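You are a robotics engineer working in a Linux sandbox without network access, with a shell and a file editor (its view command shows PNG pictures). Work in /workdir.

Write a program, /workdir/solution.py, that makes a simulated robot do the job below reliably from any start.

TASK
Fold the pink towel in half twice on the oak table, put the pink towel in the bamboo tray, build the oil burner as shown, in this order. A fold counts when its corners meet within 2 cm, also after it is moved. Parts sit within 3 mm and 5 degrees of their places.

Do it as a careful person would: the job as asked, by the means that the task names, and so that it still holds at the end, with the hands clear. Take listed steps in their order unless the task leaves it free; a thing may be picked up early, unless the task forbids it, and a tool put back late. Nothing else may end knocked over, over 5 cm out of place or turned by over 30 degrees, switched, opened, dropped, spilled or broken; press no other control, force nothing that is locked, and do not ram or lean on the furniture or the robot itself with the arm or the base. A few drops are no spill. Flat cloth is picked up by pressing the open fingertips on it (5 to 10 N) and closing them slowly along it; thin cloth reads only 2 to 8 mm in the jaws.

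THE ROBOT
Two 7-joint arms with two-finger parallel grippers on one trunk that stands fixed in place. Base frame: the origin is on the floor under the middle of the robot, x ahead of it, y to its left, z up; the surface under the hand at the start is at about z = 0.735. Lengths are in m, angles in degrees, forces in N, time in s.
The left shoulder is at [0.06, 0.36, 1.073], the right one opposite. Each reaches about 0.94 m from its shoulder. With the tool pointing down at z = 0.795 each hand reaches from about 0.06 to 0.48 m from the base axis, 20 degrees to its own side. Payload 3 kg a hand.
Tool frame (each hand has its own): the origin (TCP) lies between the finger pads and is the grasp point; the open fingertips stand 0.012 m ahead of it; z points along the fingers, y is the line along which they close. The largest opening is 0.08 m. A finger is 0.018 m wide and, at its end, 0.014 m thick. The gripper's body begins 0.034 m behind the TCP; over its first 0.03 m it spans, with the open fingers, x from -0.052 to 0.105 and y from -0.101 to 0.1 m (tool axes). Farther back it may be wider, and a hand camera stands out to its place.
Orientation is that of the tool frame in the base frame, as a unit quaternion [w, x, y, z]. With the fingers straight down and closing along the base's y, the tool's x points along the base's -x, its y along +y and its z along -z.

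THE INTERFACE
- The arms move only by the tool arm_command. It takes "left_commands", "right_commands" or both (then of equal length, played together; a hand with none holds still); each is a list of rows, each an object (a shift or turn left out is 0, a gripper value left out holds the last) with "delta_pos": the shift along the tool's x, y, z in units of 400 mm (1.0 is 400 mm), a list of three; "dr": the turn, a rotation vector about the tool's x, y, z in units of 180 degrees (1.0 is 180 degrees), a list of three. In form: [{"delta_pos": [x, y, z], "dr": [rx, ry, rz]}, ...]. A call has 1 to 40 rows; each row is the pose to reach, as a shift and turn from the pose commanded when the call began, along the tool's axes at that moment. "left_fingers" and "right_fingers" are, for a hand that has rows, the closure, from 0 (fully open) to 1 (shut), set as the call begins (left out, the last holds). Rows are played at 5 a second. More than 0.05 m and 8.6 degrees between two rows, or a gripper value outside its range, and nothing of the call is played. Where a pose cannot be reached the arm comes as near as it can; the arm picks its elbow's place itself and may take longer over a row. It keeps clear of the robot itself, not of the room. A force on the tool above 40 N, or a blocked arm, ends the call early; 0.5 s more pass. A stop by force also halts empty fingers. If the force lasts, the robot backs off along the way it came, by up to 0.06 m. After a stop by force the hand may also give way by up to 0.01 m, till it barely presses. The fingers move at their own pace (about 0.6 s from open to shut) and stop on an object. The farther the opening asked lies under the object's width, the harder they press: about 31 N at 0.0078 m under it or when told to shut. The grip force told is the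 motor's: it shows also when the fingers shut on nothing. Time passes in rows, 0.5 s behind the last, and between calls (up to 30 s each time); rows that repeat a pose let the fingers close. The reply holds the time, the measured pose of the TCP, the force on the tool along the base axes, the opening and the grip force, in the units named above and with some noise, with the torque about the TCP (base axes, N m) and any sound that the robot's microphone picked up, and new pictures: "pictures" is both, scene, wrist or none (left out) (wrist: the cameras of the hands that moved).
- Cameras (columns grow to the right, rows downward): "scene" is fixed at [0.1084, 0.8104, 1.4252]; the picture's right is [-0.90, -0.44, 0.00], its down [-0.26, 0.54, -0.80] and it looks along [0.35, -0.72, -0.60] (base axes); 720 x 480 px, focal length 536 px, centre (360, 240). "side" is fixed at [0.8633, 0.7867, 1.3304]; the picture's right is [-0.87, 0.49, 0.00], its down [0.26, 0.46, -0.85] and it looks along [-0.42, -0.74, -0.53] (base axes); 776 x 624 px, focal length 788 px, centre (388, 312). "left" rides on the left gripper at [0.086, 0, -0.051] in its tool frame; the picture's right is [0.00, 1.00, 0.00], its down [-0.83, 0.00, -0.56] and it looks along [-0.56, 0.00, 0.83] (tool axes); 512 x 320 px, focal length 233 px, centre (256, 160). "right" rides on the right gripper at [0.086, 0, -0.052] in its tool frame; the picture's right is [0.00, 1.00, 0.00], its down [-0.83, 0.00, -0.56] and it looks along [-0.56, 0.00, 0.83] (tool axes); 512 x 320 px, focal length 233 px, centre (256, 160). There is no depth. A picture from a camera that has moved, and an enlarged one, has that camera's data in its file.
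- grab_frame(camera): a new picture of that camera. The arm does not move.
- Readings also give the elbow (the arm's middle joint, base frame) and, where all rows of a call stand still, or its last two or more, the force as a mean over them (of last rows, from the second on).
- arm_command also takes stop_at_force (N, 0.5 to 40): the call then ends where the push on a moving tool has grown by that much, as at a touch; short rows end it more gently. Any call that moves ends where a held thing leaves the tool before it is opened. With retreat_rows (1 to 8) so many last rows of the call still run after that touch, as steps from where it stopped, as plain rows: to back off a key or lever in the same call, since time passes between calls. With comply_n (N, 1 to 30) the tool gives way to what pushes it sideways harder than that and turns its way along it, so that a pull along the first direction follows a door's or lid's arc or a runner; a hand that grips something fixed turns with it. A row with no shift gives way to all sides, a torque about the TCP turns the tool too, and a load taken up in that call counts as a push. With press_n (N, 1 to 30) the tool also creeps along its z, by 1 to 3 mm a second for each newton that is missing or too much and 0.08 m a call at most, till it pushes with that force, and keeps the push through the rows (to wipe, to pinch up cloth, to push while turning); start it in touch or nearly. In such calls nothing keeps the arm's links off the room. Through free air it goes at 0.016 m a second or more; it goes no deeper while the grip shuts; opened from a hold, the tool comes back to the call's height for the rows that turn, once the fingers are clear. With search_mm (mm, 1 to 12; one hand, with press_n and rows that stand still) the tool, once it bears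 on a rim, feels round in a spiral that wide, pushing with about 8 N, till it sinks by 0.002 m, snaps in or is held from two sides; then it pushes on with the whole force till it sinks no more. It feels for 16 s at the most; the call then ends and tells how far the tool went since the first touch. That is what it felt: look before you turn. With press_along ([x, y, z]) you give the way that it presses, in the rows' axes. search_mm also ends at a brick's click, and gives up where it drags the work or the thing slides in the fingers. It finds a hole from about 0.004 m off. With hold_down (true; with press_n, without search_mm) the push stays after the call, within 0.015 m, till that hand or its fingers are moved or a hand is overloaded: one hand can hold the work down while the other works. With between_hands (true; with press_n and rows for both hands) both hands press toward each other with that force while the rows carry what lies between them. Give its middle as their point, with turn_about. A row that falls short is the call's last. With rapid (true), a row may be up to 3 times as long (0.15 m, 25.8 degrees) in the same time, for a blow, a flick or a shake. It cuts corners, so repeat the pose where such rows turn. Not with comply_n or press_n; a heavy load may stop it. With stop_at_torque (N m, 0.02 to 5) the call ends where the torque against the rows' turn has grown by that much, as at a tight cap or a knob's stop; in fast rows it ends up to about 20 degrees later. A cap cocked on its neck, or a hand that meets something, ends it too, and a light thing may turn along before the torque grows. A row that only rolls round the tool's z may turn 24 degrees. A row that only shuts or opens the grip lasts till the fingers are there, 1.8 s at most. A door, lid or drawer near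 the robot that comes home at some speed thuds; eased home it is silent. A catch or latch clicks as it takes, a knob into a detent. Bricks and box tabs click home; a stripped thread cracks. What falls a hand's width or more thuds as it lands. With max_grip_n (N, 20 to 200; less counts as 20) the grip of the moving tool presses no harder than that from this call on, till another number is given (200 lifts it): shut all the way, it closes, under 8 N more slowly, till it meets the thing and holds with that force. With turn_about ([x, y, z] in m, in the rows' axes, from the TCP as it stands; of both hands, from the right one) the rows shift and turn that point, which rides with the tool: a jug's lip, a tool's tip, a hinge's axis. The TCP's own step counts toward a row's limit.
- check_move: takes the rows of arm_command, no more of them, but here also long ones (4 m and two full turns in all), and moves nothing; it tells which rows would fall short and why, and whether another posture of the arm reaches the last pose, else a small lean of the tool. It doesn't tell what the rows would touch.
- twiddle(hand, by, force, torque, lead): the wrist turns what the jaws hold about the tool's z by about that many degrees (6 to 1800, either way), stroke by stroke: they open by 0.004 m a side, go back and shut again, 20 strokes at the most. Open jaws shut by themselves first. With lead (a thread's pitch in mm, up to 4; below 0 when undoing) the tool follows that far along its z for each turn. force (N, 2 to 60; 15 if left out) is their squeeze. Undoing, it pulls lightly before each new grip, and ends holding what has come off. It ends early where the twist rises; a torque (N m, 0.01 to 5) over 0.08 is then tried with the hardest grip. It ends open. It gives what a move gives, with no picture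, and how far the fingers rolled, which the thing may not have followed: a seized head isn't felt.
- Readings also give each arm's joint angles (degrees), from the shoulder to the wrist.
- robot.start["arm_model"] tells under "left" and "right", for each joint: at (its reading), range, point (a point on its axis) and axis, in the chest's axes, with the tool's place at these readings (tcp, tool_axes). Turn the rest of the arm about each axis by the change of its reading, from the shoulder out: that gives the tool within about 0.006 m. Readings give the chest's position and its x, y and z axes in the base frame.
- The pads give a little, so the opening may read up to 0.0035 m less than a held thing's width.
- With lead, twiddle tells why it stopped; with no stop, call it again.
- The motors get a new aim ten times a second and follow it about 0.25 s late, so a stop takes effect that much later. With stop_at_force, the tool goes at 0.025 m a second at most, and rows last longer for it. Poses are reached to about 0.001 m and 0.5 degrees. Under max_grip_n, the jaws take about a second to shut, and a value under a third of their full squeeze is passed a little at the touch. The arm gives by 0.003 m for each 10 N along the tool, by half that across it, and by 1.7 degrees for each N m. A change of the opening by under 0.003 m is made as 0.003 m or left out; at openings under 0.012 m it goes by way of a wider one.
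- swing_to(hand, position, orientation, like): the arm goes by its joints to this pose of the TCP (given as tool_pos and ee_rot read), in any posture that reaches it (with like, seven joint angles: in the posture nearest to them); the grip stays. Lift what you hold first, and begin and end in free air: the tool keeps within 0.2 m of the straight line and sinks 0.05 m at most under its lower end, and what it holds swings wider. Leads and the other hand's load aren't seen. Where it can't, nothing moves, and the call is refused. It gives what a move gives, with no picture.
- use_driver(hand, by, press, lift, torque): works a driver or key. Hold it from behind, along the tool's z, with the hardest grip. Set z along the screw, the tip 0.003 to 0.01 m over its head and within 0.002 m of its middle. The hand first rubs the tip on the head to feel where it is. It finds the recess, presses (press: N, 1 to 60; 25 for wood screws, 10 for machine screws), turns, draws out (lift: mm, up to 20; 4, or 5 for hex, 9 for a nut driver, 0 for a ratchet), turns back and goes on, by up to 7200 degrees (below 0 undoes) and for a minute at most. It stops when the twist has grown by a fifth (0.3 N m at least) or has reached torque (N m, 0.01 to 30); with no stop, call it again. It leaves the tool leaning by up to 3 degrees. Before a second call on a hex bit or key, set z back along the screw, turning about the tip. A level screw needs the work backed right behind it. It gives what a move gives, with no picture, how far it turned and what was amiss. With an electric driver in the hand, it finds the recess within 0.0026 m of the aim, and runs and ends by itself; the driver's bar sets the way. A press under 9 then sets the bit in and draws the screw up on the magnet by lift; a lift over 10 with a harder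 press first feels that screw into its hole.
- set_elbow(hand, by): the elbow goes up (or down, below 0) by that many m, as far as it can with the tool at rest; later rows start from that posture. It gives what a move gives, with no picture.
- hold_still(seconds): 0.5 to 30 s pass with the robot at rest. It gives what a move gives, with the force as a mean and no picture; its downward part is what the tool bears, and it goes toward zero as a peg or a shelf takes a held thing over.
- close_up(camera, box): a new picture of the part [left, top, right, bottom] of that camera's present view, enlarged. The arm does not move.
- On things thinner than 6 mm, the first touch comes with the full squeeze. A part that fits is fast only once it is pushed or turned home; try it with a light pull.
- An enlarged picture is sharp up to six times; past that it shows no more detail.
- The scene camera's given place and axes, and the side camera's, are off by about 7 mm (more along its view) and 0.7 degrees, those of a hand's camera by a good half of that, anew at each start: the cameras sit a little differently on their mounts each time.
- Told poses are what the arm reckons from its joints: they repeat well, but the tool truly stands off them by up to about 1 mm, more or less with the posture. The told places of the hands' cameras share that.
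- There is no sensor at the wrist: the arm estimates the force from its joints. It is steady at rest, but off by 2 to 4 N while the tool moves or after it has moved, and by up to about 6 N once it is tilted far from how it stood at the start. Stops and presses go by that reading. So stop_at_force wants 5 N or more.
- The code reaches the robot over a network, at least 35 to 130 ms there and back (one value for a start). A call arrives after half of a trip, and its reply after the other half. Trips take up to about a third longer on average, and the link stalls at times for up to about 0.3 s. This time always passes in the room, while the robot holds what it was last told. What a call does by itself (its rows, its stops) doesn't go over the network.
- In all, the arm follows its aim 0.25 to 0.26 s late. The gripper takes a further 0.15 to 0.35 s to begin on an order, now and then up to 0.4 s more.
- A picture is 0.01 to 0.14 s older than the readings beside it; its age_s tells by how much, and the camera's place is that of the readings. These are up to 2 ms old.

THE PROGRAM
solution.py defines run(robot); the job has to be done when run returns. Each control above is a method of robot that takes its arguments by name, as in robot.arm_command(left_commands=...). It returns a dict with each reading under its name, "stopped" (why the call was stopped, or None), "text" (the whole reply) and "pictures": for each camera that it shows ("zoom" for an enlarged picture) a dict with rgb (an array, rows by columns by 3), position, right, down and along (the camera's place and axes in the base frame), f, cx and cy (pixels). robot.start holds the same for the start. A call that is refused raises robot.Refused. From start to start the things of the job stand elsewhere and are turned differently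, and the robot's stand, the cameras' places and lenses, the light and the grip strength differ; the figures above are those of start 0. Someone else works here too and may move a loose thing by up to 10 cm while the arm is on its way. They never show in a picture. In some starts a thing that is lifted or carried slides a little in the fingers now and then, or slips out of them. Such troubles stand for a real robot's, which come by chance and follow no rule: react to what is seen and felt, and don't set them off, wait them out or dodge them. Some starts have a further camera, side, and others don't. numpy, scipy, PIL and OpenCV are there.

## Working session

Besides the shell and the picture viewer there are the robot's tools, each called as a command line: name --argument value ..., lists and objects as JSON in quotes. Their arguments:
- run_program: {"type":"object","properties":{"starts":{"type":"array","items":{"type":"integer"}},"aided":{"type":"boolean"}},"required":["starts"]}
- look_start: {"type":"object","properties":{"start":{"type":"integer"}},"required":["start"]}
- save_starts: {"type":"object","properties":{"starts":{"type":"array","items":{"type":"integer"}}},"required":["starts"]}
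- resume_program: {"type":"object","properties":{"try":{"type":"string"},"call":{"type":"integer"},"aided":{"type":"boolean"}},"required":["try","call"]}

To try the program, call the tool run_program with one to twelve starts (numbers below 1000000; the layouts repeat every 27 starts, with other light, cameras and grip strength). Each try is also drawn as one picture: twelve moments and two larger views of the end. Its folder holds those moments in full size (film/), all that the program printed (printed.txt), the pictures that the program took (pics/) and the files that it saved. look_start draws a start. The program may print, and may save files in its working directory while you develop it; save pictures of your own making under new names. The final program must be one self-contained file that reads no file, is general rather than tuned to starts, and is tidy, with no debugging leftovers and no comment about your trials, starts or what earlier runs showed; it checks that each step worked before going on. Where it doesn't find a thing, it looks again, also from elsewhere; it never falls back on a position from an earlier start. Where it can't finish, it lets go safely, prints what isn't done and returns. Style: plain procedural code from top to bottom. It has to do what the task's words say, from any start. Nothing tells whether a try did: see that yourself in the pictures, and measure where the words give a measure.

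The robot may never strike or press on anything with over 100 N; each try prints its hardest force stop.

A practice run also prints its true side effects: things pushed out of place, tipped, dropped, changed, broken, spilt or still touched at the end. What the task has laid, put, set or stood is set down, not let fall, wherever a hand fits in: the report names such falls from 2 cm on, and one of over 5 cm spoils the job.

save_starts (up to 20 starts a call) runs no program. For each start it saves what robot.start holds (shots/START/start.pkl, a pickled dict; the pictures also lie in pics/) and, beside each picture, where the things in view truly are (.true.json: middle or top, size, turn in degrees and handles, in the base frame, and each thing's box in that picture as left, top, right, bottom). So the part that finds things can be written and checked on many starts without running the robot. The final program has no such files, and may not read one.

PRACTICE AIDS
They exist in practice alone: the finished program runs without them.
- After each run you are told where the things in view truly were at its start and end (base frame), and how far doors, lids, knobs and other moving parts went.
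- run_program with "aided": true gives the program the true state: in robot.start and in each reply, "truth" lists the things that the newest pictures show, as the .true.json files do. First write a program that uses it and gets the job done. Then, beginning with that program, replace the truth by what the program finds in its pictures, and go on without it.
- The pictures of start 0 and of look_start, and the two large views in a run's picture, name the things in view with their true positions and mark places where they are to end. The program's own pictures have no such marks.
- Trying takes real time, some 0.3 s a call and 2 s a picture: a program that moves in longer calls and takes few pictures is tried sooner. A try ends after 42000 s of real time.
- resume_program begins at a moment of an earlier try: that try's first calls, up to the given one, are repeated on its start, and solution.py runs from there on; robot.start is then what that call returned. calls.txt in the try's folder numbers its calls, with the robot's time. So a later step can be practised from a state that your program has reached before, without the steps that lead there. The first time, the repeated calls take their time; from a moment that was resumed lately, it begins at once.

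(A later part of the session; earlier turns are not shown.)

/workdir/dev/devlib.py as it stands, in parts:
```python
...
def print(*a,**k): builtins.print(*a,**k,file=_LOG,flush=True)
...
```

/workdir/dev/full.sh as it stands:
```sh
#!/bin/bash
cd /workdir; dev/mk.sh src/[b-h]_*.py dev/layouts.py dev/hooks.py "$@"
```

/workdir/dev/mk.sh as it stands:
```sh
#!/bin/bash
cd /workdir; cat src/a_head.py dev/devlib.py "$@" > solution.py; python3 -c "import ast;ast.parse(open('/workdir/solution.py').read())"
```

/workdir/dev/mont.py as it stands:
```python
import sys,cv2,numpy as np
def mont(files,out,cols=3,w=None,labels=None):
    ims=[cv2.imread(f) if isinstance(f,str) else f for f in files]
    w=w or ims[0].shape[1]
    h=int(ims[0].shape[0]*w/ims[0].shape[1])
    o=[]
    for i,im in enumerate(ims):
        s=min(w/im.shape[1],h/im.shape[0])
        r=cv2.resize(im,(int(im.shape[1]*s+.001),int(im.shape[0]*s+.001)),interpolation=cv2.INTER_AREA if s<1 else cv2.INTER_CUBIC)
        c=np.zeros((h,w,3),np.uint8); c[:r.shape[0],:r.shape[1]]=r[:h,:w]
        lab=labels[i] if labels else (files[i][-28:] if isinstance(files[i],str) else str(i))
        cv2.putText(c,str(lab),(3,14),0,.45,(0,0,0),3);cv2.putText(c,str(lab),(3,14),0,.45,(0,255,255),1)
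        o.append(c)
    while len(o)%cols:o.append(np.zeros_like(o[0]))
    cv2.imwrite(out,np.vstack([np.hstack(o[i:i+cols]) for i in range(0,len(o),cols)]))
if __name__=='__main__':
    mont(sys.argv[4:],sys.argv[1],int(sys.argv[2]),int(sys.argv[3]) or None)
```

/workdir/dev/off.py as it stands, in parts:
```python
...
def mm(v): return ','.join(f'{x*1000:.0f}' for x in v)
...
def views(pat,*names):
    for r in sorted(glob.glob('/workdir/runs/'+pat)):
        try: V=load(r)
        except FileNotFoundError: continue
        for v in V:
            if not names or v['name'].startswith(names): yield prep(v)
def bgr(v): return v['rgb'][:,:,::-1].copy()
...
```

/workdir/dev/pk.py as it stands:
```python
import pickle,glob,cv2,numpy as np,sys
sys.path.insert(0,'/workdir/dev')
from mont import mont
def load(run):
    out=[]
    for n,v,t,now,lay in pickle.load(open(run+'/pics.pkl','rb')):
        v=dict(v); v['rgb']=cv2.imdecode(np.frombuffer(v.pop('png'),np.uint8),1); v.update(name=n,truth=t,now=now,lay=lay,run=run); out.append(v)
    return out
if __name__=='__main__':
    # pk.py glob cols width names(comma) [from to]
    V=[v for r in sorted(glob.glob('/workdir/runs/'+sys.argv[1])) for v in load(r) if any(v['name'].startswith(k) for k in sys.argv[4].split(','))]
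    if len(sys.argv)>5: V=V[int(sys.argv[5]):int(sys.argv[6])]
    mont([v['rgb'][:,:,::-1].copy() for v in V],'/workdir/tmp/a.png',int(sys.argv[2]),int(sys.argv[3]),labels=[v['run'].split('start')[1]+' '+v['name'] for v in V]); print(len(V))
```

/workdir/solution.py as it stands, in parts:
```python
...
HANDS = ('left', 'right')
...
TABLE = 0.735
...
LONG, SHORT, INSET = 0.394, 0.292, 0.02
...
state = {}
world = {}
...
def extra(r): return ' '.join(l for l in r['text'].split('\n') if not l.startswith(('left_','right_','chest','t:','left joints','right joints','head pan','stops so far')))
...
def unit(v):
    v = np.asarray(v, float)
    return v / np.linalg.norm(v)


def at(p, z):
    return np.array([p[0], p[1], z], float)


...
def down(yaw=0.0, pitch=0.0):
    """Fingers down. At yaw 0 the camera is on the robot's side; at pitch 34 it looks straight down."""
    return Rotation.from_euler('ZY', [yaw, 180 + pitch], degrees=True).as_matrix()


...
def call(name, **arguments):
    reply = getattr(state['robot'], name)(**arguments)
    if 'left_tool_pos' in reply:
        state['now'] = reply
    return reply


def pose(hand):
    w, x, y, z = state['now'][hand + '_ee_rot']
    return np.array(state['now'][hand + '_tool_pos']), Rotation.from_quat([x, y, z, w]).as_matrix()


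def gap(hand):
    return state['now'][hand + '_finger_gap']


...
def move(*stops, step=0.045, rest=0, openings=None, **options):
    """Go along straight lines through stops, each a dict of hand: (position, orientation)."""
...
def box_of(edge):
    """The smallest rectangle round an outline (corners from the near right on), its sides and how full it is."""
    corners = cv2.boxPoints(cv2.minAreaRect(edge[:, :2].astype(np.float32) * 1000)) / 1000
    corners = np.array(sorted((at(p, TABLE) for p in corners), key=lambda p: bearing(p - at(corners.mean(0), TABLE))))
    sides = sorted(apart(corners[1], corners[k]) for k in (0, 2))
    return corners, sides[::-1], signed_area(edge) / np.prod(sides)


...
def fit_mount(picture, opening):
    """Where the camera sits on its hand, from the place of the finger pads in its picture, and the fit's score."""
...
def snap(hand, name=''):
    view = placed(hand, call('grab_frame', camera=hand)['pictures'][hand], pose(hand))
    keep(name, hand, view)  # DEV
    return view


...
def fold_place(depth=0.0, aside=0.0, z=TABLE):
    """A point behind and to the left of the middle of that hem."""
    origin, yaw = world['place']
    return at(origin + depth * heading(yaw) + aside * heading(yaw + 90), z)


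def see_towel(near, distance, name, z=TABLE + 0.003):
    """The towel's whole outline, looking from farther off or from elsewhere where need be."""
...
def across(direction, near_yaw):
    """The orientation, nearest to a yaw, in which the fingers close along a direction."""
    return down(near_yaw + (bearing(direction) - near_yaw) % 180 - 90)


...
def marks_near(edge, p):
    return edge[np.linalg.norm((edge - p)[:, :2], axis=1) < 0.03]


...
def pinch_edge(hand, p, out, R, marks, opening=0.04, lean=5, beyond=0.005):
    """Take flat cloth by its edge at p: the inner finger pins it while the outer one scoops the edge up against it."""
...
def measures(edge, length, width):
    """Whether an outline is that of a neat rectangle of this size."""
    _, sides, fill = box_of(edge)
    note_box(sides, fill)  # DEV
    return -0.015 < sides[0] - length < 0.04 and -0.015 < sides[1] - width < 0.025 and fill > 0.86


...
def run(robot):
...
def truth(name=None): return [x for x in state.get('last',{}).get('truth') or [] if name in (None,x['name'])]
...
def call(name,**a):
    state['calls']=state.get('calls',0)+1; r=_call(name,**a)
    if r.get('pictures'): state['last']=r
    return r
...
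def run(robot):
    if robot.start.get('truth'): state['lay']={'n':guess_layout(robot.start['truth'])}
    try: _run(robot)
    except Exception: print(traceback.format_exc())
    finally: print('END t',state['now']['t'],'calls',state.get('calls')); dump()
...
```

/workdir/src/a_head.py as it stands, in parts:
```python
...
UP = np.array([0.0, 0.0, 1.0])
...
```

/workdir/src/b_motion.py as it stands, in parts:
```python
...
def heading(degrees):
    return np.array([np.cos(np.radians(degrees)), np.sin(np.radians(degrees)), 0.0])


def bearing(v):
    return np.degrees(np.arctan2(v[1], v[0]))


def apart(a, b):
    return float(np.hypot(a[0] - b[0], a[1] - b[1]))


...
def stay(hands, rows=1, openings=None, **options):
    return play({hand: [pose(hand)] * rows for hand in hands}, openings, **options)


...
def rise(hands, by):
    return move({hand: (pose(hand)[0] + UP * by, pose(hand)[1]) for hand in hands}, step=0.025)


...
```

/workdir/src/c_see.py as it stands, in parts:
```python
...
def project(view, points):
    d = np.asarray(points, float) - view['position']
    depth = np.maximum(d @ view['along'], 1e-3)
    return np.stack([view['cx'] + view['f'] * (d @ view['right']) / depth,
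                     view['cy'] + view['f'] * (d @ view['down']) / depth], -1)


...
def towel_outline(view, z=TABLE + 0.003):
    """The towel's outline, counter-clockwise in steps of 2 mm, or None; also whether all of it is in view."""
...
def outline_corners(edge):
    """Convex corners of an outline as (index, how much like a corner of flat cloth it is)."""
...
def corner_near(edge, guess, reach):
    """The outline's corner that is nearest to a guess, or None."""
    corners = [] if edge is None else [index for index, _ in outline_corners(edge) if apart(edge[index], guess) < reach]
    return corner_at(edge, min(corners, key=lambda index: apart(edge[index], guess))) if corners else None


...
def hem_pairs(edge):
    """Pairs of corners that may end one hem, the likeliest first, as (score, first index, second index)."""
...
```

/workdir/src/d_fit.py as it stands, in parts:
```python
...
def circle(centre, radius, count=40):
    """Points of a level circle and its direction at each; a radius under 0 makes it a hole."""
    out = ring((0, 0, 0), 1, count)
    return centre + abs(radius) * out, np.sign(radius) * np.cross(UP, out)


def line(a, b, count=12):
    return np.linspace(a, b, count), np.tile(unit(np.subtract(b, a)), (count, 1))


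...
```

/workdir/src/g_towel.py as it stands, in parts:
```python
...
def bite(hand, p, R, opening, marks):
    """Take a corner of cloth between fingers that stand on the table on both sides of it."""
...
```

View /workdir/tmp/a.png

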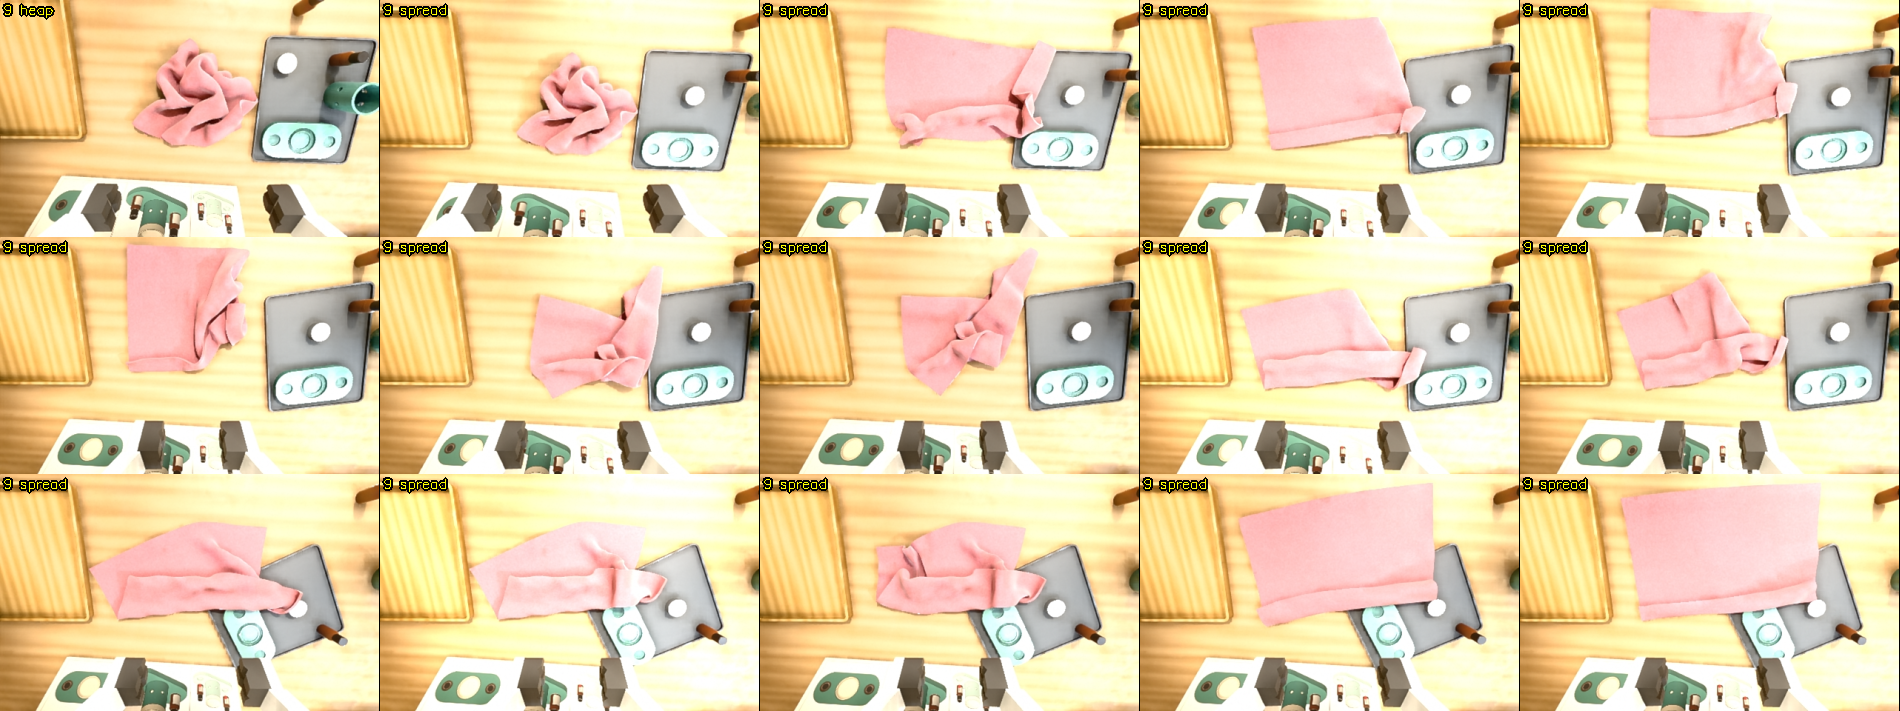

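```bash
cd /workdir && cat > dev/heaps.py <<'E'
import sys; sys.path.insert(0,'/workdir/dev')
from off import *
import pickle,json
ims=[];labs=[]
for n in range(27):
    T=json.load(open(f'shots/{n}/pics/000_scene.true.json')); T=T if isinstance(T,list) else T['things']
    t=[x for x in T if x['name']=='pink towel'][0]; c=np.array(t['own_corners'])
    S=pickle.load(open(f'shots/{n}/start.pkl','rb'))
    for cam in ('scene','side'):
        if cam in S['pictures']: best=S['pictures'][cam]
    v={k:(np.array(x,float) if k in('position','right','down','along') else x) for k,x in best.items()}
    im=cv2.resize(v['rgb'][:,:,::-1],None,fx=2,fy=2,interpolation=cv2.INTER_CUBIC)
    P=project(v,c)*2
    for k,p in enumerate(P): cv2.circle(im,(int(p[0]),int(p[1])),5,(255,0,0) if k<2 else (0,140,0),2)
    m=project(v,t['centre'])*2; h=int(.19*v['f']*2/np.linalg.norm(t['centre']-v['position']))
    ims.append(im[max(0,int(m[1])-int(h*.75)):int(m[1])+int(h*.75),max(0,int(m[0])-h):int(m[0])+h]); labs.append(n)
    print(n,t.get('lies_open'),'d',mm([apart(c[k],c[(k+1)%4]) for k in range(4)]),'z',mm(c[:,2]-.735),end=' | ' if n%2==0 else '\n')
mont(ims,'tmp/a.png',7,270,labs)
E
python3 dev/heaps.py
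```

```text
0 0.35 d 155,227,217,101 z 3,3,4,6 | 1 0.34 d 156,236,228,113 z 3,3,4,4
2 0.34 d 155,222,220,99 z 3,3,5,6 | 3 0.34 d 156,226,224,113 z 3,3,4,4
4 0.33 d 158,231,229,65 z 3,3,3,3 | 5 0.32 d 158,227,222,81 z 3,3,5,3
6 0.33 d 156,229,225,85 z 3,3,3,3 | 7 0.34 d 157,227,232,109 z 3,3,6,4
8 0.33 d 156,229,230,79 z 3,3,4,3 | 9 0.32 d 153,224,213,63 z 3,3,5,3
10 0.34 d 151,228,215,92 z 3,3,4,4 | 11 0.33 d 154,232,231,76 z 3,3,5,3
12 0.35 d 153,226,228,98 z 3,3,5,5 | 13 0.35 d 154,228,231,87 z 3,3,4,3
14 0.32 d 157,222,201,80 z 3,3,5,16 | 15 0.34 d 156,224,214,123 z 3,3,4,4
16 0.33 d 156,229,216,97 z 3,3,4,5 | 17 0.34 d 154,227,224,88 z 3,3,4,4
18 0.34 d 155,226,215,98 z 3,3,4,6 | 19 0.34 d 154,235,227,114 z 3,3,4,4
20 0.35 d 157,224,217,121 z 3,3,4,4 | 21 0.34 d 153,225,224,89 z 3,3,5,4
22 0.34 d 154,225,215,99 z 3,3,3,5 | 23 0.34 d 155,224,215,94 z 3,3,3,4
24 0.32 d 155,220,233,86 z 3,3,22,3 | 25 0.31 d 153,226,229,75 z 3,3,13,3
26 0.33 d 157,216,222,76 z 3,3,30,3 | 
```

View /workdir/tmp/a.png

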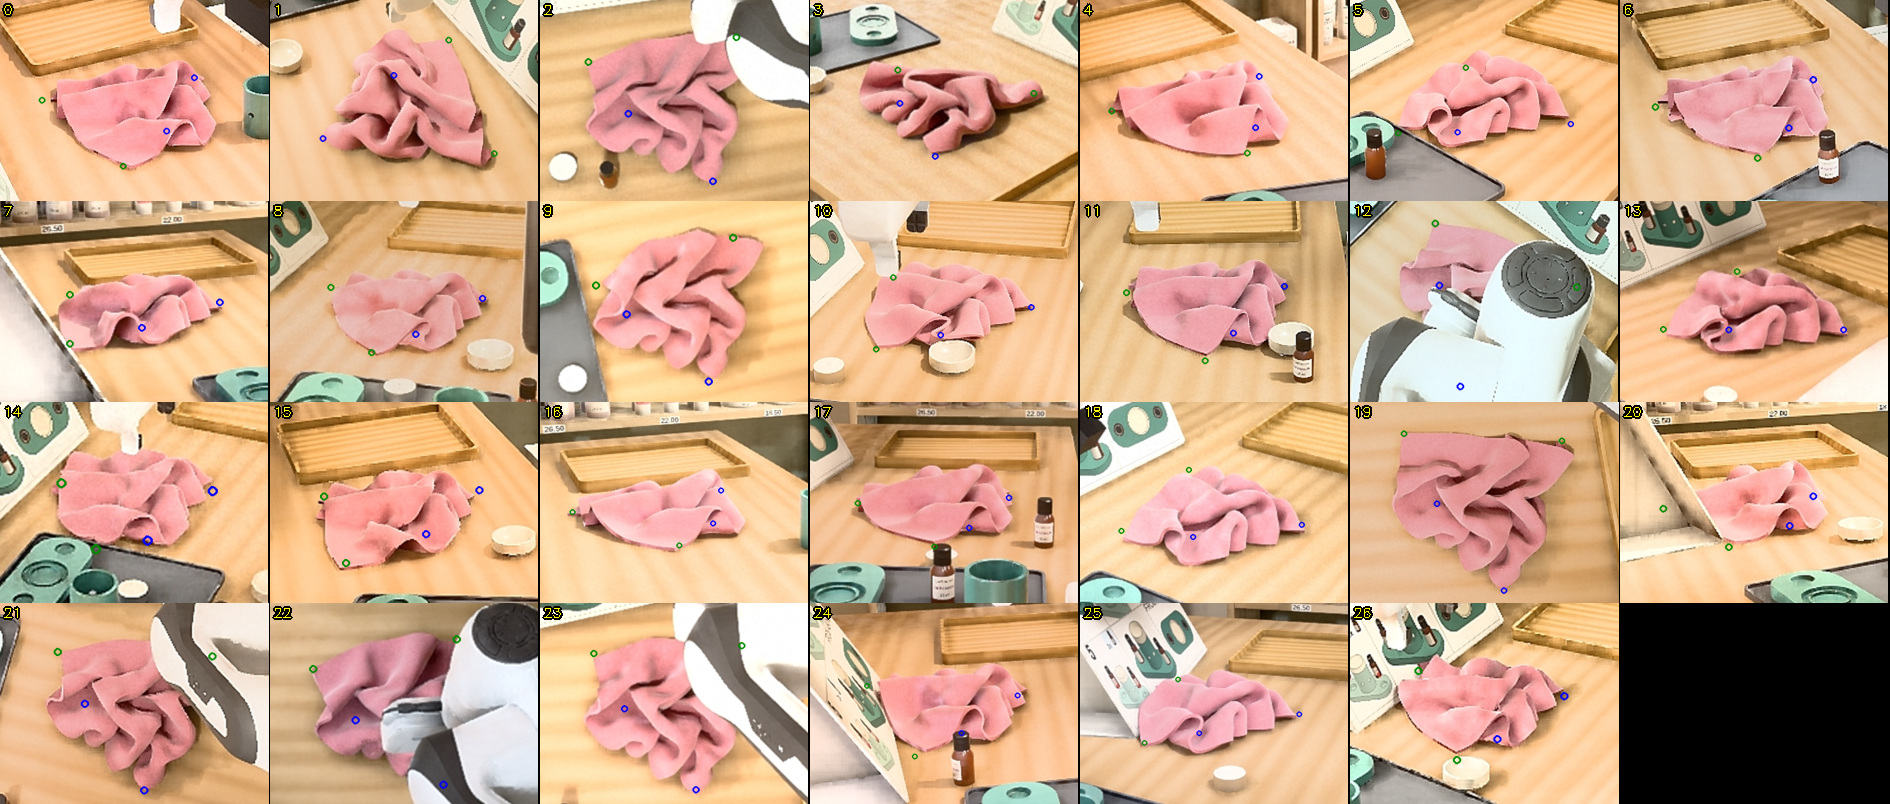

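```bash
cd /workdir && cat > dev/h2.py <<'E'
import sys; sys.path.insert(0,'/workdir/dev')
from off import *
ims=[];labs=[];seen=set()
for v in list(views('0[23]*','heap'))[::-1]:
    n=v['lay']['n']
    if n in seen: continue
    seen.add(n)
    t=[x for x in v['truth'] if x['name']=='pink towel'][0]; c=np.array(t['own_corners'])
    k=4; im=cv2.resize(bgr(v),None,fx=k,fy=k,interpolation=cv2.INTER_CUBIC)
    e=towel_outline(v)[0]
    for p in project(v,c)*k: cv2.circle(im,(int(p[0]),int(p[1])),8,(0,140,0),2)
    for i,q in outline_corners(e):
        p=project(v,e[i])*k; cv2.circle(im,(int(p[0]),int(p[1])),5,(255,0,0),2); cv2.putText(im,f'{q:.2f}',(int(p[0])+6,int(p[1])),0,.8,(255,0,0),2)
    s,i,j=hem_pairs(e)[0]; P=project(v,e[[i,j]])*k; cv2.line(im,tuple(P[0].astype(int)),tuple(P[1].astype(int)),(0,0,0),1)
    m=project(v,t['centre'])*k
    ims.append(im[int(m[1])-340:int(m[1])+360,int(m[0])-420:int(m[0])+420]); labs.append(n)
mont(ims,'tmp/a.png',4,470,labs)
E
python3 dev/h2.py
```

```text
(no output)
```

View /workdir/tmp/a.png

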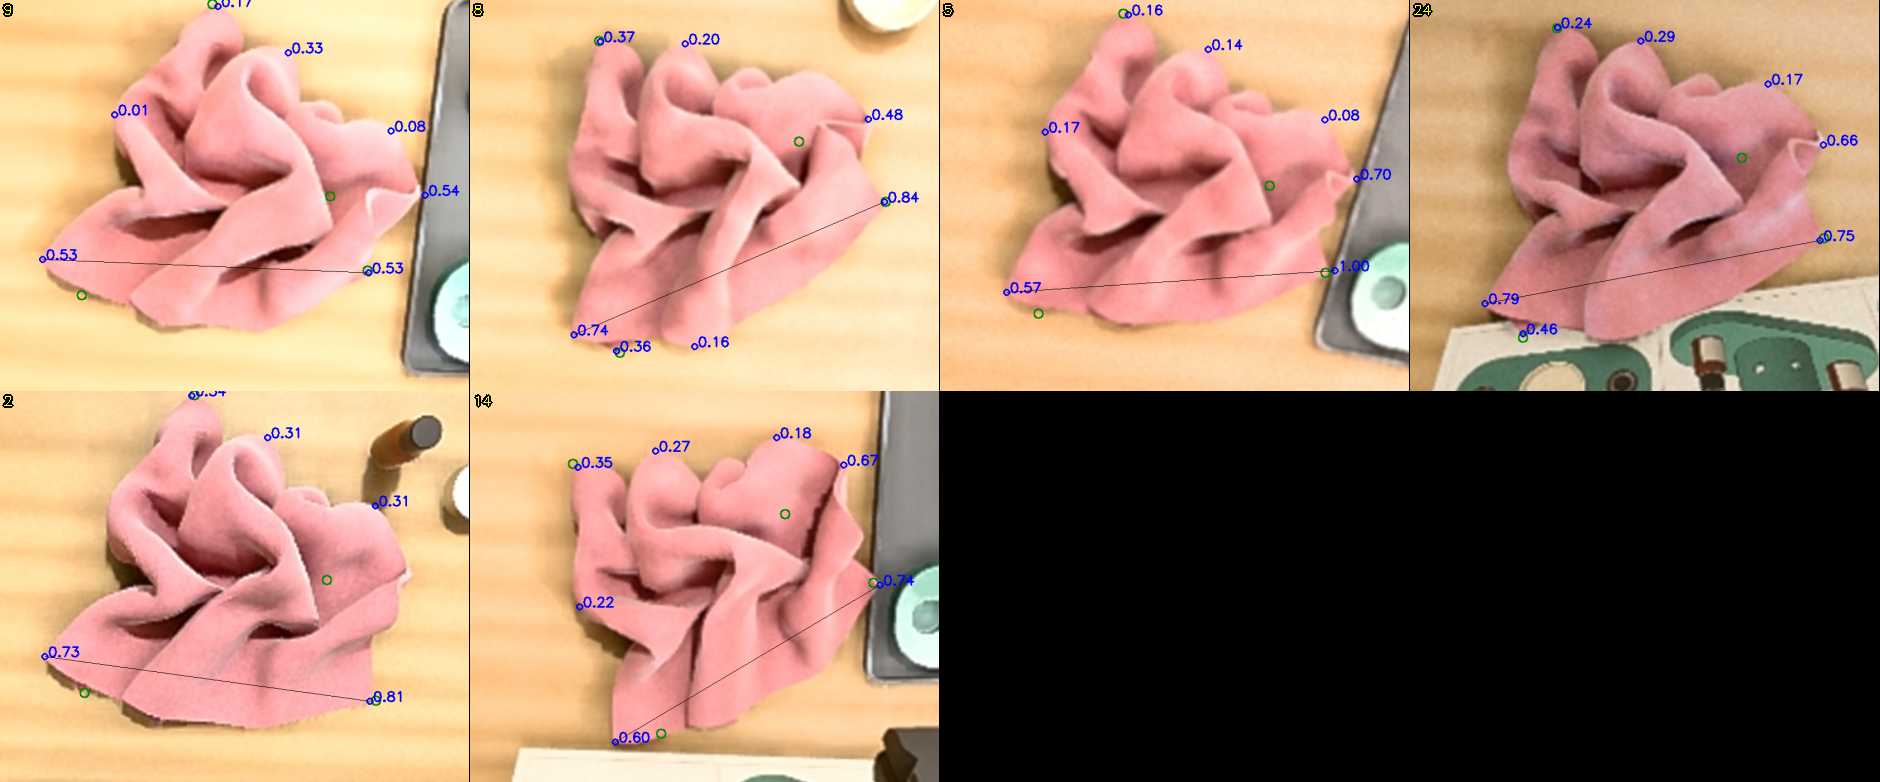

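```bash
cd /workdir && cat > dev/shear.py <<'E'
import sys; sys.path.insert(0,'/workdir/dev')
from off import *
for r in sorted(glob.glob('/workdir/runs/'+sys.argv[1])):
    try: V=load(r)
    except Exception: continue
    last={}
    for v in V:
        t=[x for x in v['truth'] or [] if x['name']=='pink towel']
        if t and v['name'] in('strip','packet','tray'): last[v['name']]=np.array(t[0]['own_corners'])
    if 'packet' not in last or 'strip' not in last: continue
    s=last['strip']; right=np.argsort(s[:,1])[:2]; left=np.argsort(s[:,1])[2:]
    order=[*sorted(right,key=lambda k:s[k,2]),*sorted(left,key=lambda k:-s[k,2])]
    o=r.split('/')[-1].replace('_start','/')+f" L {mm((s[order[2]]-s[order[3]])[:2])} R {mm((s[order[1]]-s[order[0]])[:2])}"
    for n in('packet','tray'):
        if n in last:
            c=last[n][order]; d=c-c[0]
            if n=='tray': d=np.stack([d[:,1],-d[:,0],d[:,2]],1)
            o+=f" | {n} {mm([max(apart(p,q) for p in c for q in c)])}/{mm([max(np.linalg.norm(p-q) for p in c for q in c)])}: "+' '.join(mm(x) for x in d[1:])
    print(o)
E
python3 dev/shear.py '0[23]*'; python3 dev/pk.py '030_start[258]' 4 470 packet,tray
```

```text
026/8 L 6,-9 R -4,2 | packet 12/25: -5,0,6 1,-6,11 2,6,24 | tray 303/304: -4,1,6 -51,-21,2 -183,-242,14
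027/14 L 3,-12 R 1,2 | packet 31/39: 1,2,9 16,-3,10 1,24,31 | tray 273/274: -134,-229,2 -124,-243,23 -140,-221,21
028/2 L 4,5 R -7,20 | packet 26/29: -9,20,7 -7,-6,8 -12,16,21 | tray 27/27: 3,7,6 -3,-19,6 0,-3,18
028/8 L -29,-6 R -60,6 | packet 73/80: -65,-2,0 -61,0,22 -70,19,34 | tray 249/249: -184,-131,-16 -189,-141,6 -216,-124,11
030/14 L -13,-7 R -6,-2 | packet 27/34: -4,-1,7 2,3,11 22,6,25 | tray 17/36: 8,-14,13 11,-13,19 12,-1,34
030/2 L -1,-12 R 4,2 | packet 4/22: 2,2,6 -1,-1,12 3,0,22 | tray 12/28: -3,2,9 -6,-5,12 -8,7,26
030/5 L -4,-6 R 0,2 | packet 14/19: -1,0,6 -1,-10,10 3,3,19 | tray 21/24: -3,4,4 -2,-7,6 -9,13,17
030/8 L -5,-11 R 5,2 | packet 18/24: 3,1,6 -5,-4,13 13,-1,20 | tray 16/21: 5,-5,3 -5,-12,6 -2,4,19
6
```

View /workdir/tmp/a.png

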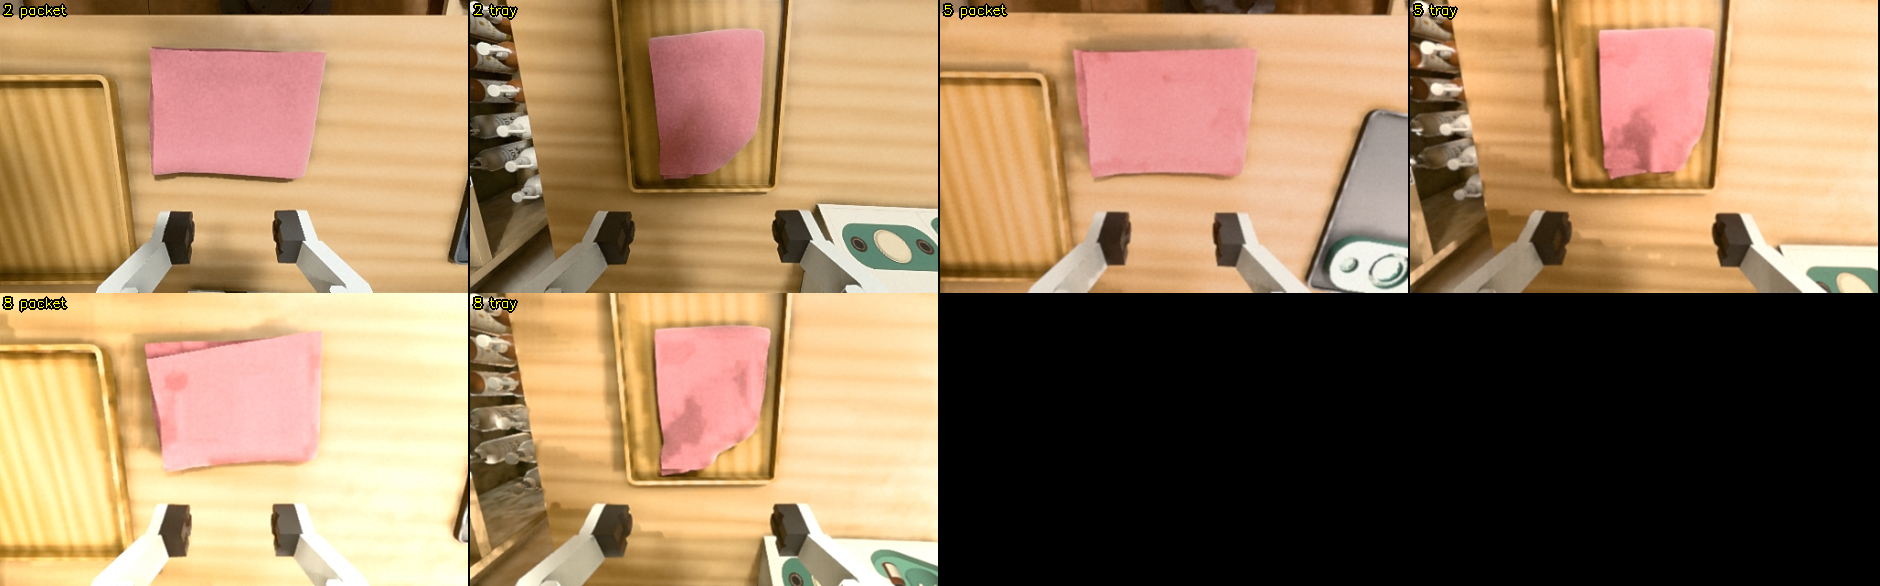

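```bash
cd /workdir && ls -lt dev/*.py | awk '{print $8,$9}' | tr '\n' ' '; grep -l -i "tray\|transfer" dev/[ktx]*.py; cat dev/x2.py | cut -c1-220; grep -n "PACKET" runs/030_start[258]/log.txt runs/030_start14/log.txt | cut -c1-80; ls runs/030_start2
```

```text
21:59 dev/shear.py 21:56 dev/h2.py 21:55 dev/heaps.py 21:12 dev/hooks.py 20:56 dev/y1.py 20:14 dev/nob.py 20:14 dev/devlib.py 20:13 dev/tab.py 18:47 dev/t10.py 18:47 dev/off.py 18:45 dev/t9.py 18:43 dev/t8.py 18:41 dev/t7.py 18:01 dev/t6.py 17:58 dev/t5.py 17:56 dev/t4.py 17:55 dev/t3.py 17:54 dev/t2.py 17:48 dev/x5.py 17:44 dev/x4.py 17:38 dev/x3.py 17:38 dev/calls.py 17:28 dev/x2.py 17:28 dev/kit.py 17:15 dev/x1.py 16:32 dev/k1.py 16:32 dev/aid.py 16:30 dev/t1.py 16:29 dev/col.py 16:28 dev/pk.py 16:15 dev/b1.py 16:15 dev/layouts.py 16:13 dev/tl.py 16:12 dev/e14.py 16:10 dev/e13.py 16:09 dev/e12.py 16:09 dev/c1.py 16:06 dev/e11.py 16:06 dev/room.py 15:59 dev/e10.py 15:41 dev/e9.py 15:41 dev/c0.py 15:29 dev/e8.py 15:25 dev/e7.py 15:23 dev/e6.py 15:16 dev/e5.py 15:13 dev/e4.py 15:12 dev/free.py 14:58 dev/e3.py 14:53 dev/e2.py 14:53 dev/show.py 14:53 dev/lib0.py 14:28 dev/e1.py 14:26 dev/lay.py 14:26 dev/mont.py dev/k1.py
dev/kit.py
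dev/t10.py
dev/t9.py
dev/tab.py
dev/tl.py
def job(robot):
    begin(robot,2); b=world['bamboo']; f=world['front']; y0=b[1]+.155; yc=y0+.197; xe=f+.025
    l,r,far=0,1,{0:3,1:2}
    P={h:pose(h) for h in HANDS}; w=apart(P['left'][0],P['right'][0])/2; RR={'left':down(-90),'right':down(90)}
    def both(x,w,z): return {h:(np.array([x,yc+SIDE[h]*w,z]),RR[h]) for h in HANDS}
    move({h:(at(P[h][0],.79),P[h][1]) for h in HANDS},both(xe+.1,w,.95),both(xe+.1,w,1.06),both(xe-.02,w,1.05),step=.035,rest=3)
    move(both(xe+.015,w,1.015),both(xe+.181,w,.875),step=.025); c=tow('half','right')
    A,B=c[far[l]],c[far[r]]; e=unit(at(A-B,0)); nn=np.array([-e[1],e[0],0]); RR={h:down(facing(h,nn,-90*SIDE[h])) for h in HANDS}
    def near_edge(s,z): return {h:(at((A+B)/2+SIDE[h]*w*e-nn*s,z),RR[h]) for h in HANDS}
    move(near_edge(.13,.862),near_edge(.08,.815),near_edge(.03,.772),step=.02); grab('left','down'); rel('down','right')
    move(near_edge(.022,.77),near_edge(.015,.768),step=.008,openings={h:.032 for h in HANDS}); grab('left','open'); rel('open','right')
    move(near_edge(-.03,.772),step=.012); grab('left','swept'); rel('swept','right'); move(near_edge(-.04,.84)); park('left')
    look('right',np.array([xe+.07,yc,TABLE]),.3,'fold1'); c=tow('fold1'); print('  F1',mm1((c[l]-c[far[l]])[:2]),mm1((c[r]-c[far[r]])[:2]))
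    A=(c[r]+c[far[r]])/2; B=(c[l]+c[far[l]])/2; e=unit(at(A-B,0)); nn=np.array([e[1],-e[0],0]); D=.07; R0=down(facing('right',e,0))
    pinch({'right':(A-D*nn,e,R0)},opening=.044,lean=8,out=.007,z=.742); c=tow(f'held','right'); G=pose('right')[0]
    def to_end(s,z): return {'right':(at(B-D*nn+e*s,z),R0)}
    move({'right':(at(G-.005*e,.785),R0)},to_end(.30,.86),to_end(.19,.915),step=.025); tow('top','right')
    move(to_end(.11,.85),to_end(.045,.782),step=.02); tow('down2','right')
    move(to_end(.035,.78),to_end(.015,.778),to_end(-.03,.782),to_end(-.04,.84),step=.015,openings={'right':.04})
    look('right',np.array([xe+.09,yc+.1,TABLE]),.25,'fold2'); c=rel('fold2',ref=3)
    q=state['quad']; q=q[np.argsort(q[:,1])[:2]]; U=q.mean(0); h='right'; R=down(facing(h,nn,90)); print('U',mm(U))
    travel({'left':(np.array([U[0],U[1]+.3,.90]),down(-90,-25))},.9,{'left':.08})
    ridge(h,U-.035*e,R); rel('pinched','left',3); grab(h,'pinched'); G=pose(h)[0]; R=down(90)
    move({h:(G+UP*.015,R)},{h:(np.array([b[0],b[1]+.19,.79]),R)},step=.015); rel('near','left',3)
    travel({'left':(np.array([b[0],b[1]+.4,.90]),down(-90,-25))},.9,{'left':.08})
    move({h:(np.array([b[0],b[1]+.15,.81]),R)},{h:(np.array([b[0],b[1]+.05,.805]),R)},step=.015); rel('over','left',3)
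    move({h:(np.array([b[0],b[1]-.075,.785]),R)},step=.015); rel('in','left',3); stay([h],4,press_n=5)
    for g in (.035,.05,.065,.08): stay([h],1,{h:g},press_n=5)
    rel('opened','left',3); move({h:(at(pose(h)[0],.86),R)},step=.02); park('left'); look(h,b,.3,'end'); rel('end',ref=3)
runs/030_start2/log.txt:20:@130 PACKET spread 4 : 2,2,6 -1,-1,12 3,0,22 | centre
runs/030_start5/log.txt:21:@124 PACKET spread 14 : -1,0,6 -1,-10,10 3,3,19 | cen
runs/030_start8/log.txt:26:@159 PACKET spread 18 : 3,1,6 -5,-4,13 13,-1,20 | cen
runs/030_start14/log.txt:56:@285 PACKET spread 27 : -4,-1,7 2,3,11 22,6,25 | cen
calls.txt
film
film.png
log.txt
pics
pics.pkl
printed.txt
solution.py
```

```bash
cd /workdir && cat > dev/res.py <<'E'
# res.py RUN NAME [index] extra.py : build solution.py that resumes with the world of that picture
import sys,subprocess; sys.path.insert(0,'/workdir/dev')
from pk import load
import numpy as np,pickle,glob,os
W={}
for r in sorted(glob.glob('/workdir/runs/'+sys.argv[1])):
    V=[v for v in load(r) if v['name']==sys.argv[2]]
    if not V: continue
    v=V[int(sys.argv[3])]
    W[round(v['now']['t'],1)]=v['lay']; print(os.path.basename(r),'call',v['lay']['call'],'t',v['now']['t'])
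open('/workdir/tmp/res_w.py','w').write('WORLDS=pickle.loads(%r)\n'%pickle.dumps(W)+'''
def _run(robot):
    state.update(robot=robot,now=robot.start,calls=0)
    L=WORLDS[min(WORLDS,key=lambda t:abs(t-robot.start['t']))]; world.update(L['world']); state['lay']={'n':L['n']}
    for h in HANDS:
        state[h+' mount']=fit_mount(call('grab_frame',camera=h)['pictures'][h],gap(h))[0]
    job()
''')
subprocess.run(['/workdir/dev/full.sh','tmp/res_w.py',*sys.argv[4:]])
E
cat > dev/z1.py <<'E'
MODE='fold'
def corners(tag):
    call('grab_frame',camera='scene'); t=truth('pink towel')
    if not t: return print(tag,'unseen')
    c=np.array(t[0]['own_corners']); state.setdefault('o',np.argsort(c[:,2])); c=c[state['o']]
    print(tag,mm([max(apart(p,q) for p in c for q in c)]),' '.join(mm(p-c[0]) for p in c[1:]))
def job():
    edge = see_towel(fold_place(0.05, -0.07), 0.27, 'packet', TABLE + 0.012); corners('before')
    hand, (centre, _) = 'right', world['bamboo']
    nr, fr, fl, nl = box_of(edge)[0]
    a, b, out = (nl, fl, unit(nl - nr)) if MODE == 'fold' else (nr, fr, unit(nr - nl))
    spot = edge[np.argmin(np.linalg.norm((edge - (a + b) / 2)[:, :2], axis=1))]
    R = across(out, 0)
    pinch_edge(hand, spot, out, R, marks_near(edge, spot), 0.05, 10, 0.008); corners('held')
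    p = pose(hand)[0]; R1 = down(-90 if MODE == 'fold' else 90)
    move({hand: (at(p, 0.78), R)}, {hand: (at(p - 0.04 * out, 0.86), R)}, {hand: (at(p - 0.15 * out, 0.95), R)}, {hand: (at(p - 0.17 * out, 0.99), R)}, step=0.02); corners('up')
    move({hand: (at(centre - (0.11, 0, 0), 0.99), R1)}, step=0.025, rest=3); corners('over'); snap(hand,'top')
    move(*({hand: (at(centre + (x, 0, 0), z), R1)} for x, z in ((-0.115, 0.955), (-0.1, 0.935), (-0.04, 0.91), (0.02, 0.865), (0.06, 0.81), (0.075, 0.775))), step=0.015); corners('down'); snap(hand,'top')
    move(*({hand: (at(centre + (x, 0, 0), z), R1)} for x, z in ((0.08, 0.775), (0.1, 0.775), (0.14, 0.78), (0.15, 0.84))), step=0.015, openings={hand: 0.05})
    measures(see_towel(world['bamboo'][0], 0.3, 'tray', TABLE + 0.017), LONG / 2, SHORT / 2); corners('after')
E
python3 dev/res.py '030_start[258]' packet -1 dev/z1.py; sed -n '128,132p' runs/030_start2/calls.txt | cut -c1-150
```

```text
030_start2 call 130 t 248.6
030_start5 call 124 t 229.8
030_start8 call 159 t 307.6
128 246.6 s arm_command
129 248.6 s arm_command
130 248.7 s grab_frame
131 251.5 s arm_command
132 251.5 s grab_frame
```

resume_program --try "030_start2" --call 130 --aided true

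```text
start 2: the program ran to its end; ended at 283 s after 27 calls; force stops 0; side effects: none; picture: runs/031_start2/film.png
truly, at the start (base frame, m): pink towel middle [0.55, -0.074, 0.754], its own corners [[0.551, -0.006, 0.738], [0.428, -0.101, 0.738], [0.634, -0.185, 0.74], [0.641, 0.035, 0.741]], 34% lying open; oak table top [0.685, -0.09, 0.735], turned -90.0 degrees; bamboo tray top [0.545, -0.435, 0.74], turned -90.0 degrees; burner base middle [0.613, 0.245, 0.746], turned -90.0 degrees; unlit tealight middle [0.49, 0.094, 0.743], turned -142.0 degrees; burner chimney middle [0.748, 0.223, 0.769], turned -14.0 degrees; oil dish middle [0.482, 0.295, 0.749], turned 95.0 degrees; geranium oil bottle middle [0.432, 0.41, 0.765], turned -139.0 degrees; geranium oil bottle middle [0.462, 0.034, 0.765], turned 160.0 degrees; burner parts tray middle [0.535, 0.255, 0.739], turned -90.0 degrees; bamboo tray middle [0.545, -0.435, 0.745], turned -90.0 degrees; oil burner leaflet middle [0.824, -0.043, 0.868], turned -93.0 degrees
truly, at the end (base frame, m): pink towel middle [0.556, -0.436, 0.752], its own corners [[0.449, -0.381, 0.752], [0.457, -0.374, 0.752], [0.463, -0.362, 0.745], [0.463, -0.378, 0.766]], 27% lying open; oak table top [0.685, -0.09, 0.735], turned -90.0 degrees; bamboo tray top [0.545, -0.435, 0.74], turned -90.0 degrees; burner base middle [0.613, 0.245, 0.746], turned -90.0 degrees; unlit tealight middle [0.486, 0.188, 0.747], turned 8.0 degrees; burner chimney middle [0.748, 0.223, 0.769], turned -14.0 degrees; oil dish middle [0.482, 0.295, 0.749], turned 95.0 degrees; geranium oil bottle middle [0.432, 0.41, 0.765], turned -139.0 degrees; geranium oil bottle middle [0.526, 0.387, 0.765], turned 160.0 degrees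; bamboo tray middle [0.545, -0.435, 0.745], turned -90.0 degrees; burner parts tray middle [0.535, 0.255, 0.739], turned -90.0 degrees
```

```bash
cd /workdir && cat runs/031_start2/log.txt | cut -c1-150; python3 dev/pk.py '031_start2' 4 400 hover,top,tray; sed -i "s/^MODE='fold'/MODE='open'/" dev/z1.py;  python3 dev/res.py '030_start[258]' packet -1 dev/z1.py >/dev/null
```

```text
@4 PACKET spread 4 : 2,2,6 -1,-1,12 3,0,22 | centre-tray -97,257
before 4 2,2,6 -1,-1,12 3,0,22
  r shift -1,1 (0.2) @14 edge gap 10.4 z 762
held 6 2,2,6 -1,-2,12 5,0,22
up 40 14,-14,3 24,-19,-1 22,-34,20
over 41 -17,-14,3 -20,-21,1 -36,-19,22
down 24 -6,-12,7 -14,-20,7 0,-17,21
@26 TRAY spread 24 : -14,-19,7 -6,-12,7 0,-16,21 | centre-tray 10,-0
  box 209,161 fill 0.93
after 24 -6,-12,7 -14,-19,7 0,-16,21
END t 283.3 calls 27
4
```

resume_program --try "030_start2" --call 130 --aided true

```text
start 2: the program ran to its end; ended at 285 s after 27 calls; force stops 0; side effects: none; picture: runs/032_start2/film.png
truly, at the start (base frame, m): pink towel middle [0.55, -0.074, 0.754], its own corners [[0.551, -0.006, 0.738], [0.428, -0.101, 0.738], [0.634, -0.185, 0.74], [0.641, 0.035, 0.741]], 34% lying open; oak table top [0.685, -0.09, 0.735], turned -90.0 degrees; bamboo tray top [0.545, -0.435, 0.74], turned -90.0 degrees; burner base middle [0.613, 0.245, 0.746], turned -90.0 degrees; unlit tealight middle [0.49, 0.094, 0.743], turned -142.0 degrees; burner chimney middle [0.748, 0.223, 0.769], turned -14.0 degrees; oil dish middle [0.482, 0.295, 0.749], turned 95.0 degrees; geranium oil bottle middle [0.432, 0.41, 0.765], turned -139.0 degrees; geranium oil bottle middle [0.462, 0.034, 0.765], turned 160.0 degrees; burner parts tray middle [0.535, 0.255, 0.739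], turned -90.0 degrees; bamboo tray middle [0.545, -0.435, 0.745], turned -90.0 degrees; oil burner leaflet middle [0.824, -0.043, 0.868], turned -93.0 degrees
truly, at the end (base frame, m): pink towel middle [0.56, -0.438, 0.754], its own corners [[0.656, -0.516, 0.748], [0.659, -0.504, 0.744], [0.526, -0.516, 0.749], [0.644, -0.515, 0.76]], 27% lying open; oak table top [0.685, -0.09, 0.735], turned -90.0 degrees; bamboo tray top [0.545, -0.435, 0.74], turned -90.0 degrees; burner base middle [0.613, 0.245, 0.746], turned -90.0 degrees; unlit tealight middle [0.486, 0.188, 0.747], turned 8.0 degrees; burner chimney middle [0.748, 0.223, 0.769], turned -14.0 degrees; oil dish middle [0.482, 0.295, 0.749], turned 95.0 degrees; geranium oil bottle middle [0.432, 0.41, 0.765], turned -139.0 degrees; geranium oil bottle middle [0.526, 0.387, 0.765], turned 160.0 degrees; bamboo tray middle [0.545, -0.435, 0.745], turned -90.0 degrees; burner parts tray middle [0.535, 0.255, 0.739], turned -90.0 degrees
```

```bash
cd /workdir && cat runs/032_start2/log.txt | cut -c1-150; python3 dev/pk.py '03[12]_start2' 4 400 hover,top,tray
```

```text
@4 PACKET spread 4 : 2,2,6 -1,-1,12 3,0,22 | centre-tray -97,257
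before 4 2,2,6 -1,-1,12 3,0,22
  r shift -0,2 (0.2)    r [52, 26, -30, 146, 76, 22, -47]   [@13 stopped in row 2 (right hand): the held thing left the tool]
@14 edge gap 8.5 z 762
held 25 17,-1,6 7,3,34 16,19,51
up 124 71,-25,149 27,35,170 97,78,139
over 111 24,76,151 -22,21,172 -85,72,150
down 136 132,31,-3 132,16,20 103,16,41
@26 TRAY spread 134 : -3,-12,4 -133,-12,5 -15,-11,16 | centre-tray 14,-2
  box 215,161 fill 0.89
after 134 133,12,-5 130,0,-1 118,1,11
END t 284.5 calls 27
8
```

View /workdir/tmp/a.png

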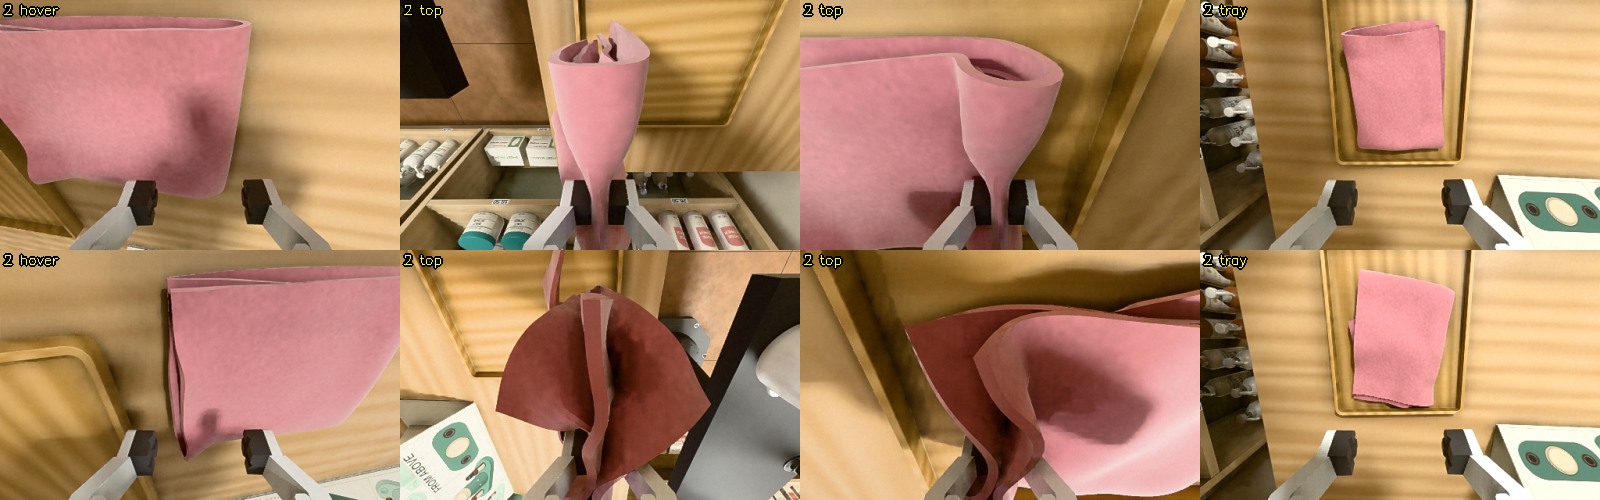

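```bash
cd /workdir && cat > dev/z2.py <<'E'
def corners(tag,turned=False):
    call('grab_frame',camera='scene'); t=truth('pink towel')
    if not t: return print(tag,'unseen')
    c=np.array(t[0]['own_corners']); state.setdefault('o',np.argsort(c[:,2])); c=c[state['o']]; d=c-c[0]
    if turned: d=np.stack([d[:,1],-d[:,0],d[:,2]],1)
    print(tag,mm([max(apart(p,q) for p in c for q in c)]),' '.join(mm(p) for p in d[1:]),'| tcp',mm((c.mean(0)-pose('right')[0])@pose('right')[1]))
E
cat > dev/z3.py <<'E'
def job():
    edge = see_towel(fold_place(0.05, -0.07), 0.27, 'packet', TABLE + 0.012); corners('before')
    hand, (centre, _) = 'right', world['bamboo']
    tip, ahead, behind = corner_near(edge, box_of(edge)[0][0], 0.05)
    inward = unit(ahead + behind)
    p, R = at(tip + 0.031 * inward, 0.748), across(np.cross(inward, UP), bearing(inward))
    bite(hand, p, R, 0.08, marks_near(edge, tip)); corners('held'); snap(hand,'top'); p=pose(hand)[0]
    move({hand: (at(p, 0.79), R)}, {hand: (at(p + 0.05 * inward, 0.88), R)}, {hand: (at(p + 0.15 * inward, 0.97), R)}, {hand: (at(p + 0.17 * inward, 1.01), R)}, step=0.02); corners('up')
    R1=down(140); end=centre+(0.078,-0.05,0); way=heading(-37)
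    move({hand: (at(end - 0.2 * way, 1.01), R1)}, step=0.025, rest=3); corners('over',1); snap(hand,'top')
    move(*({hand: (at(end - s * way, z), R1)} for s, z in ((0.21, 0.98), (0.18, 0.95), (0.11, 0.915), (0.05, 0.865), (0.015, 0.81), (0, 0.77))), step=0.015); corners('down',1); snap(hand,'top')
    stay([hand], 1, {hand: 0.07}); corners('open',1); snap(hand,'top'); rise([hand], 0.08)
    measures(see_towel(world['bamboo'][0], 0.3, 'tray', TABLE + 0.017), LONG / 2, SHORT / 2); corners('after',1)
E
python3 dev/res.py '030_start[258]' packet -1 dev/z2.py dev/z3.py >/dev/null
```

```text
(no output)
```

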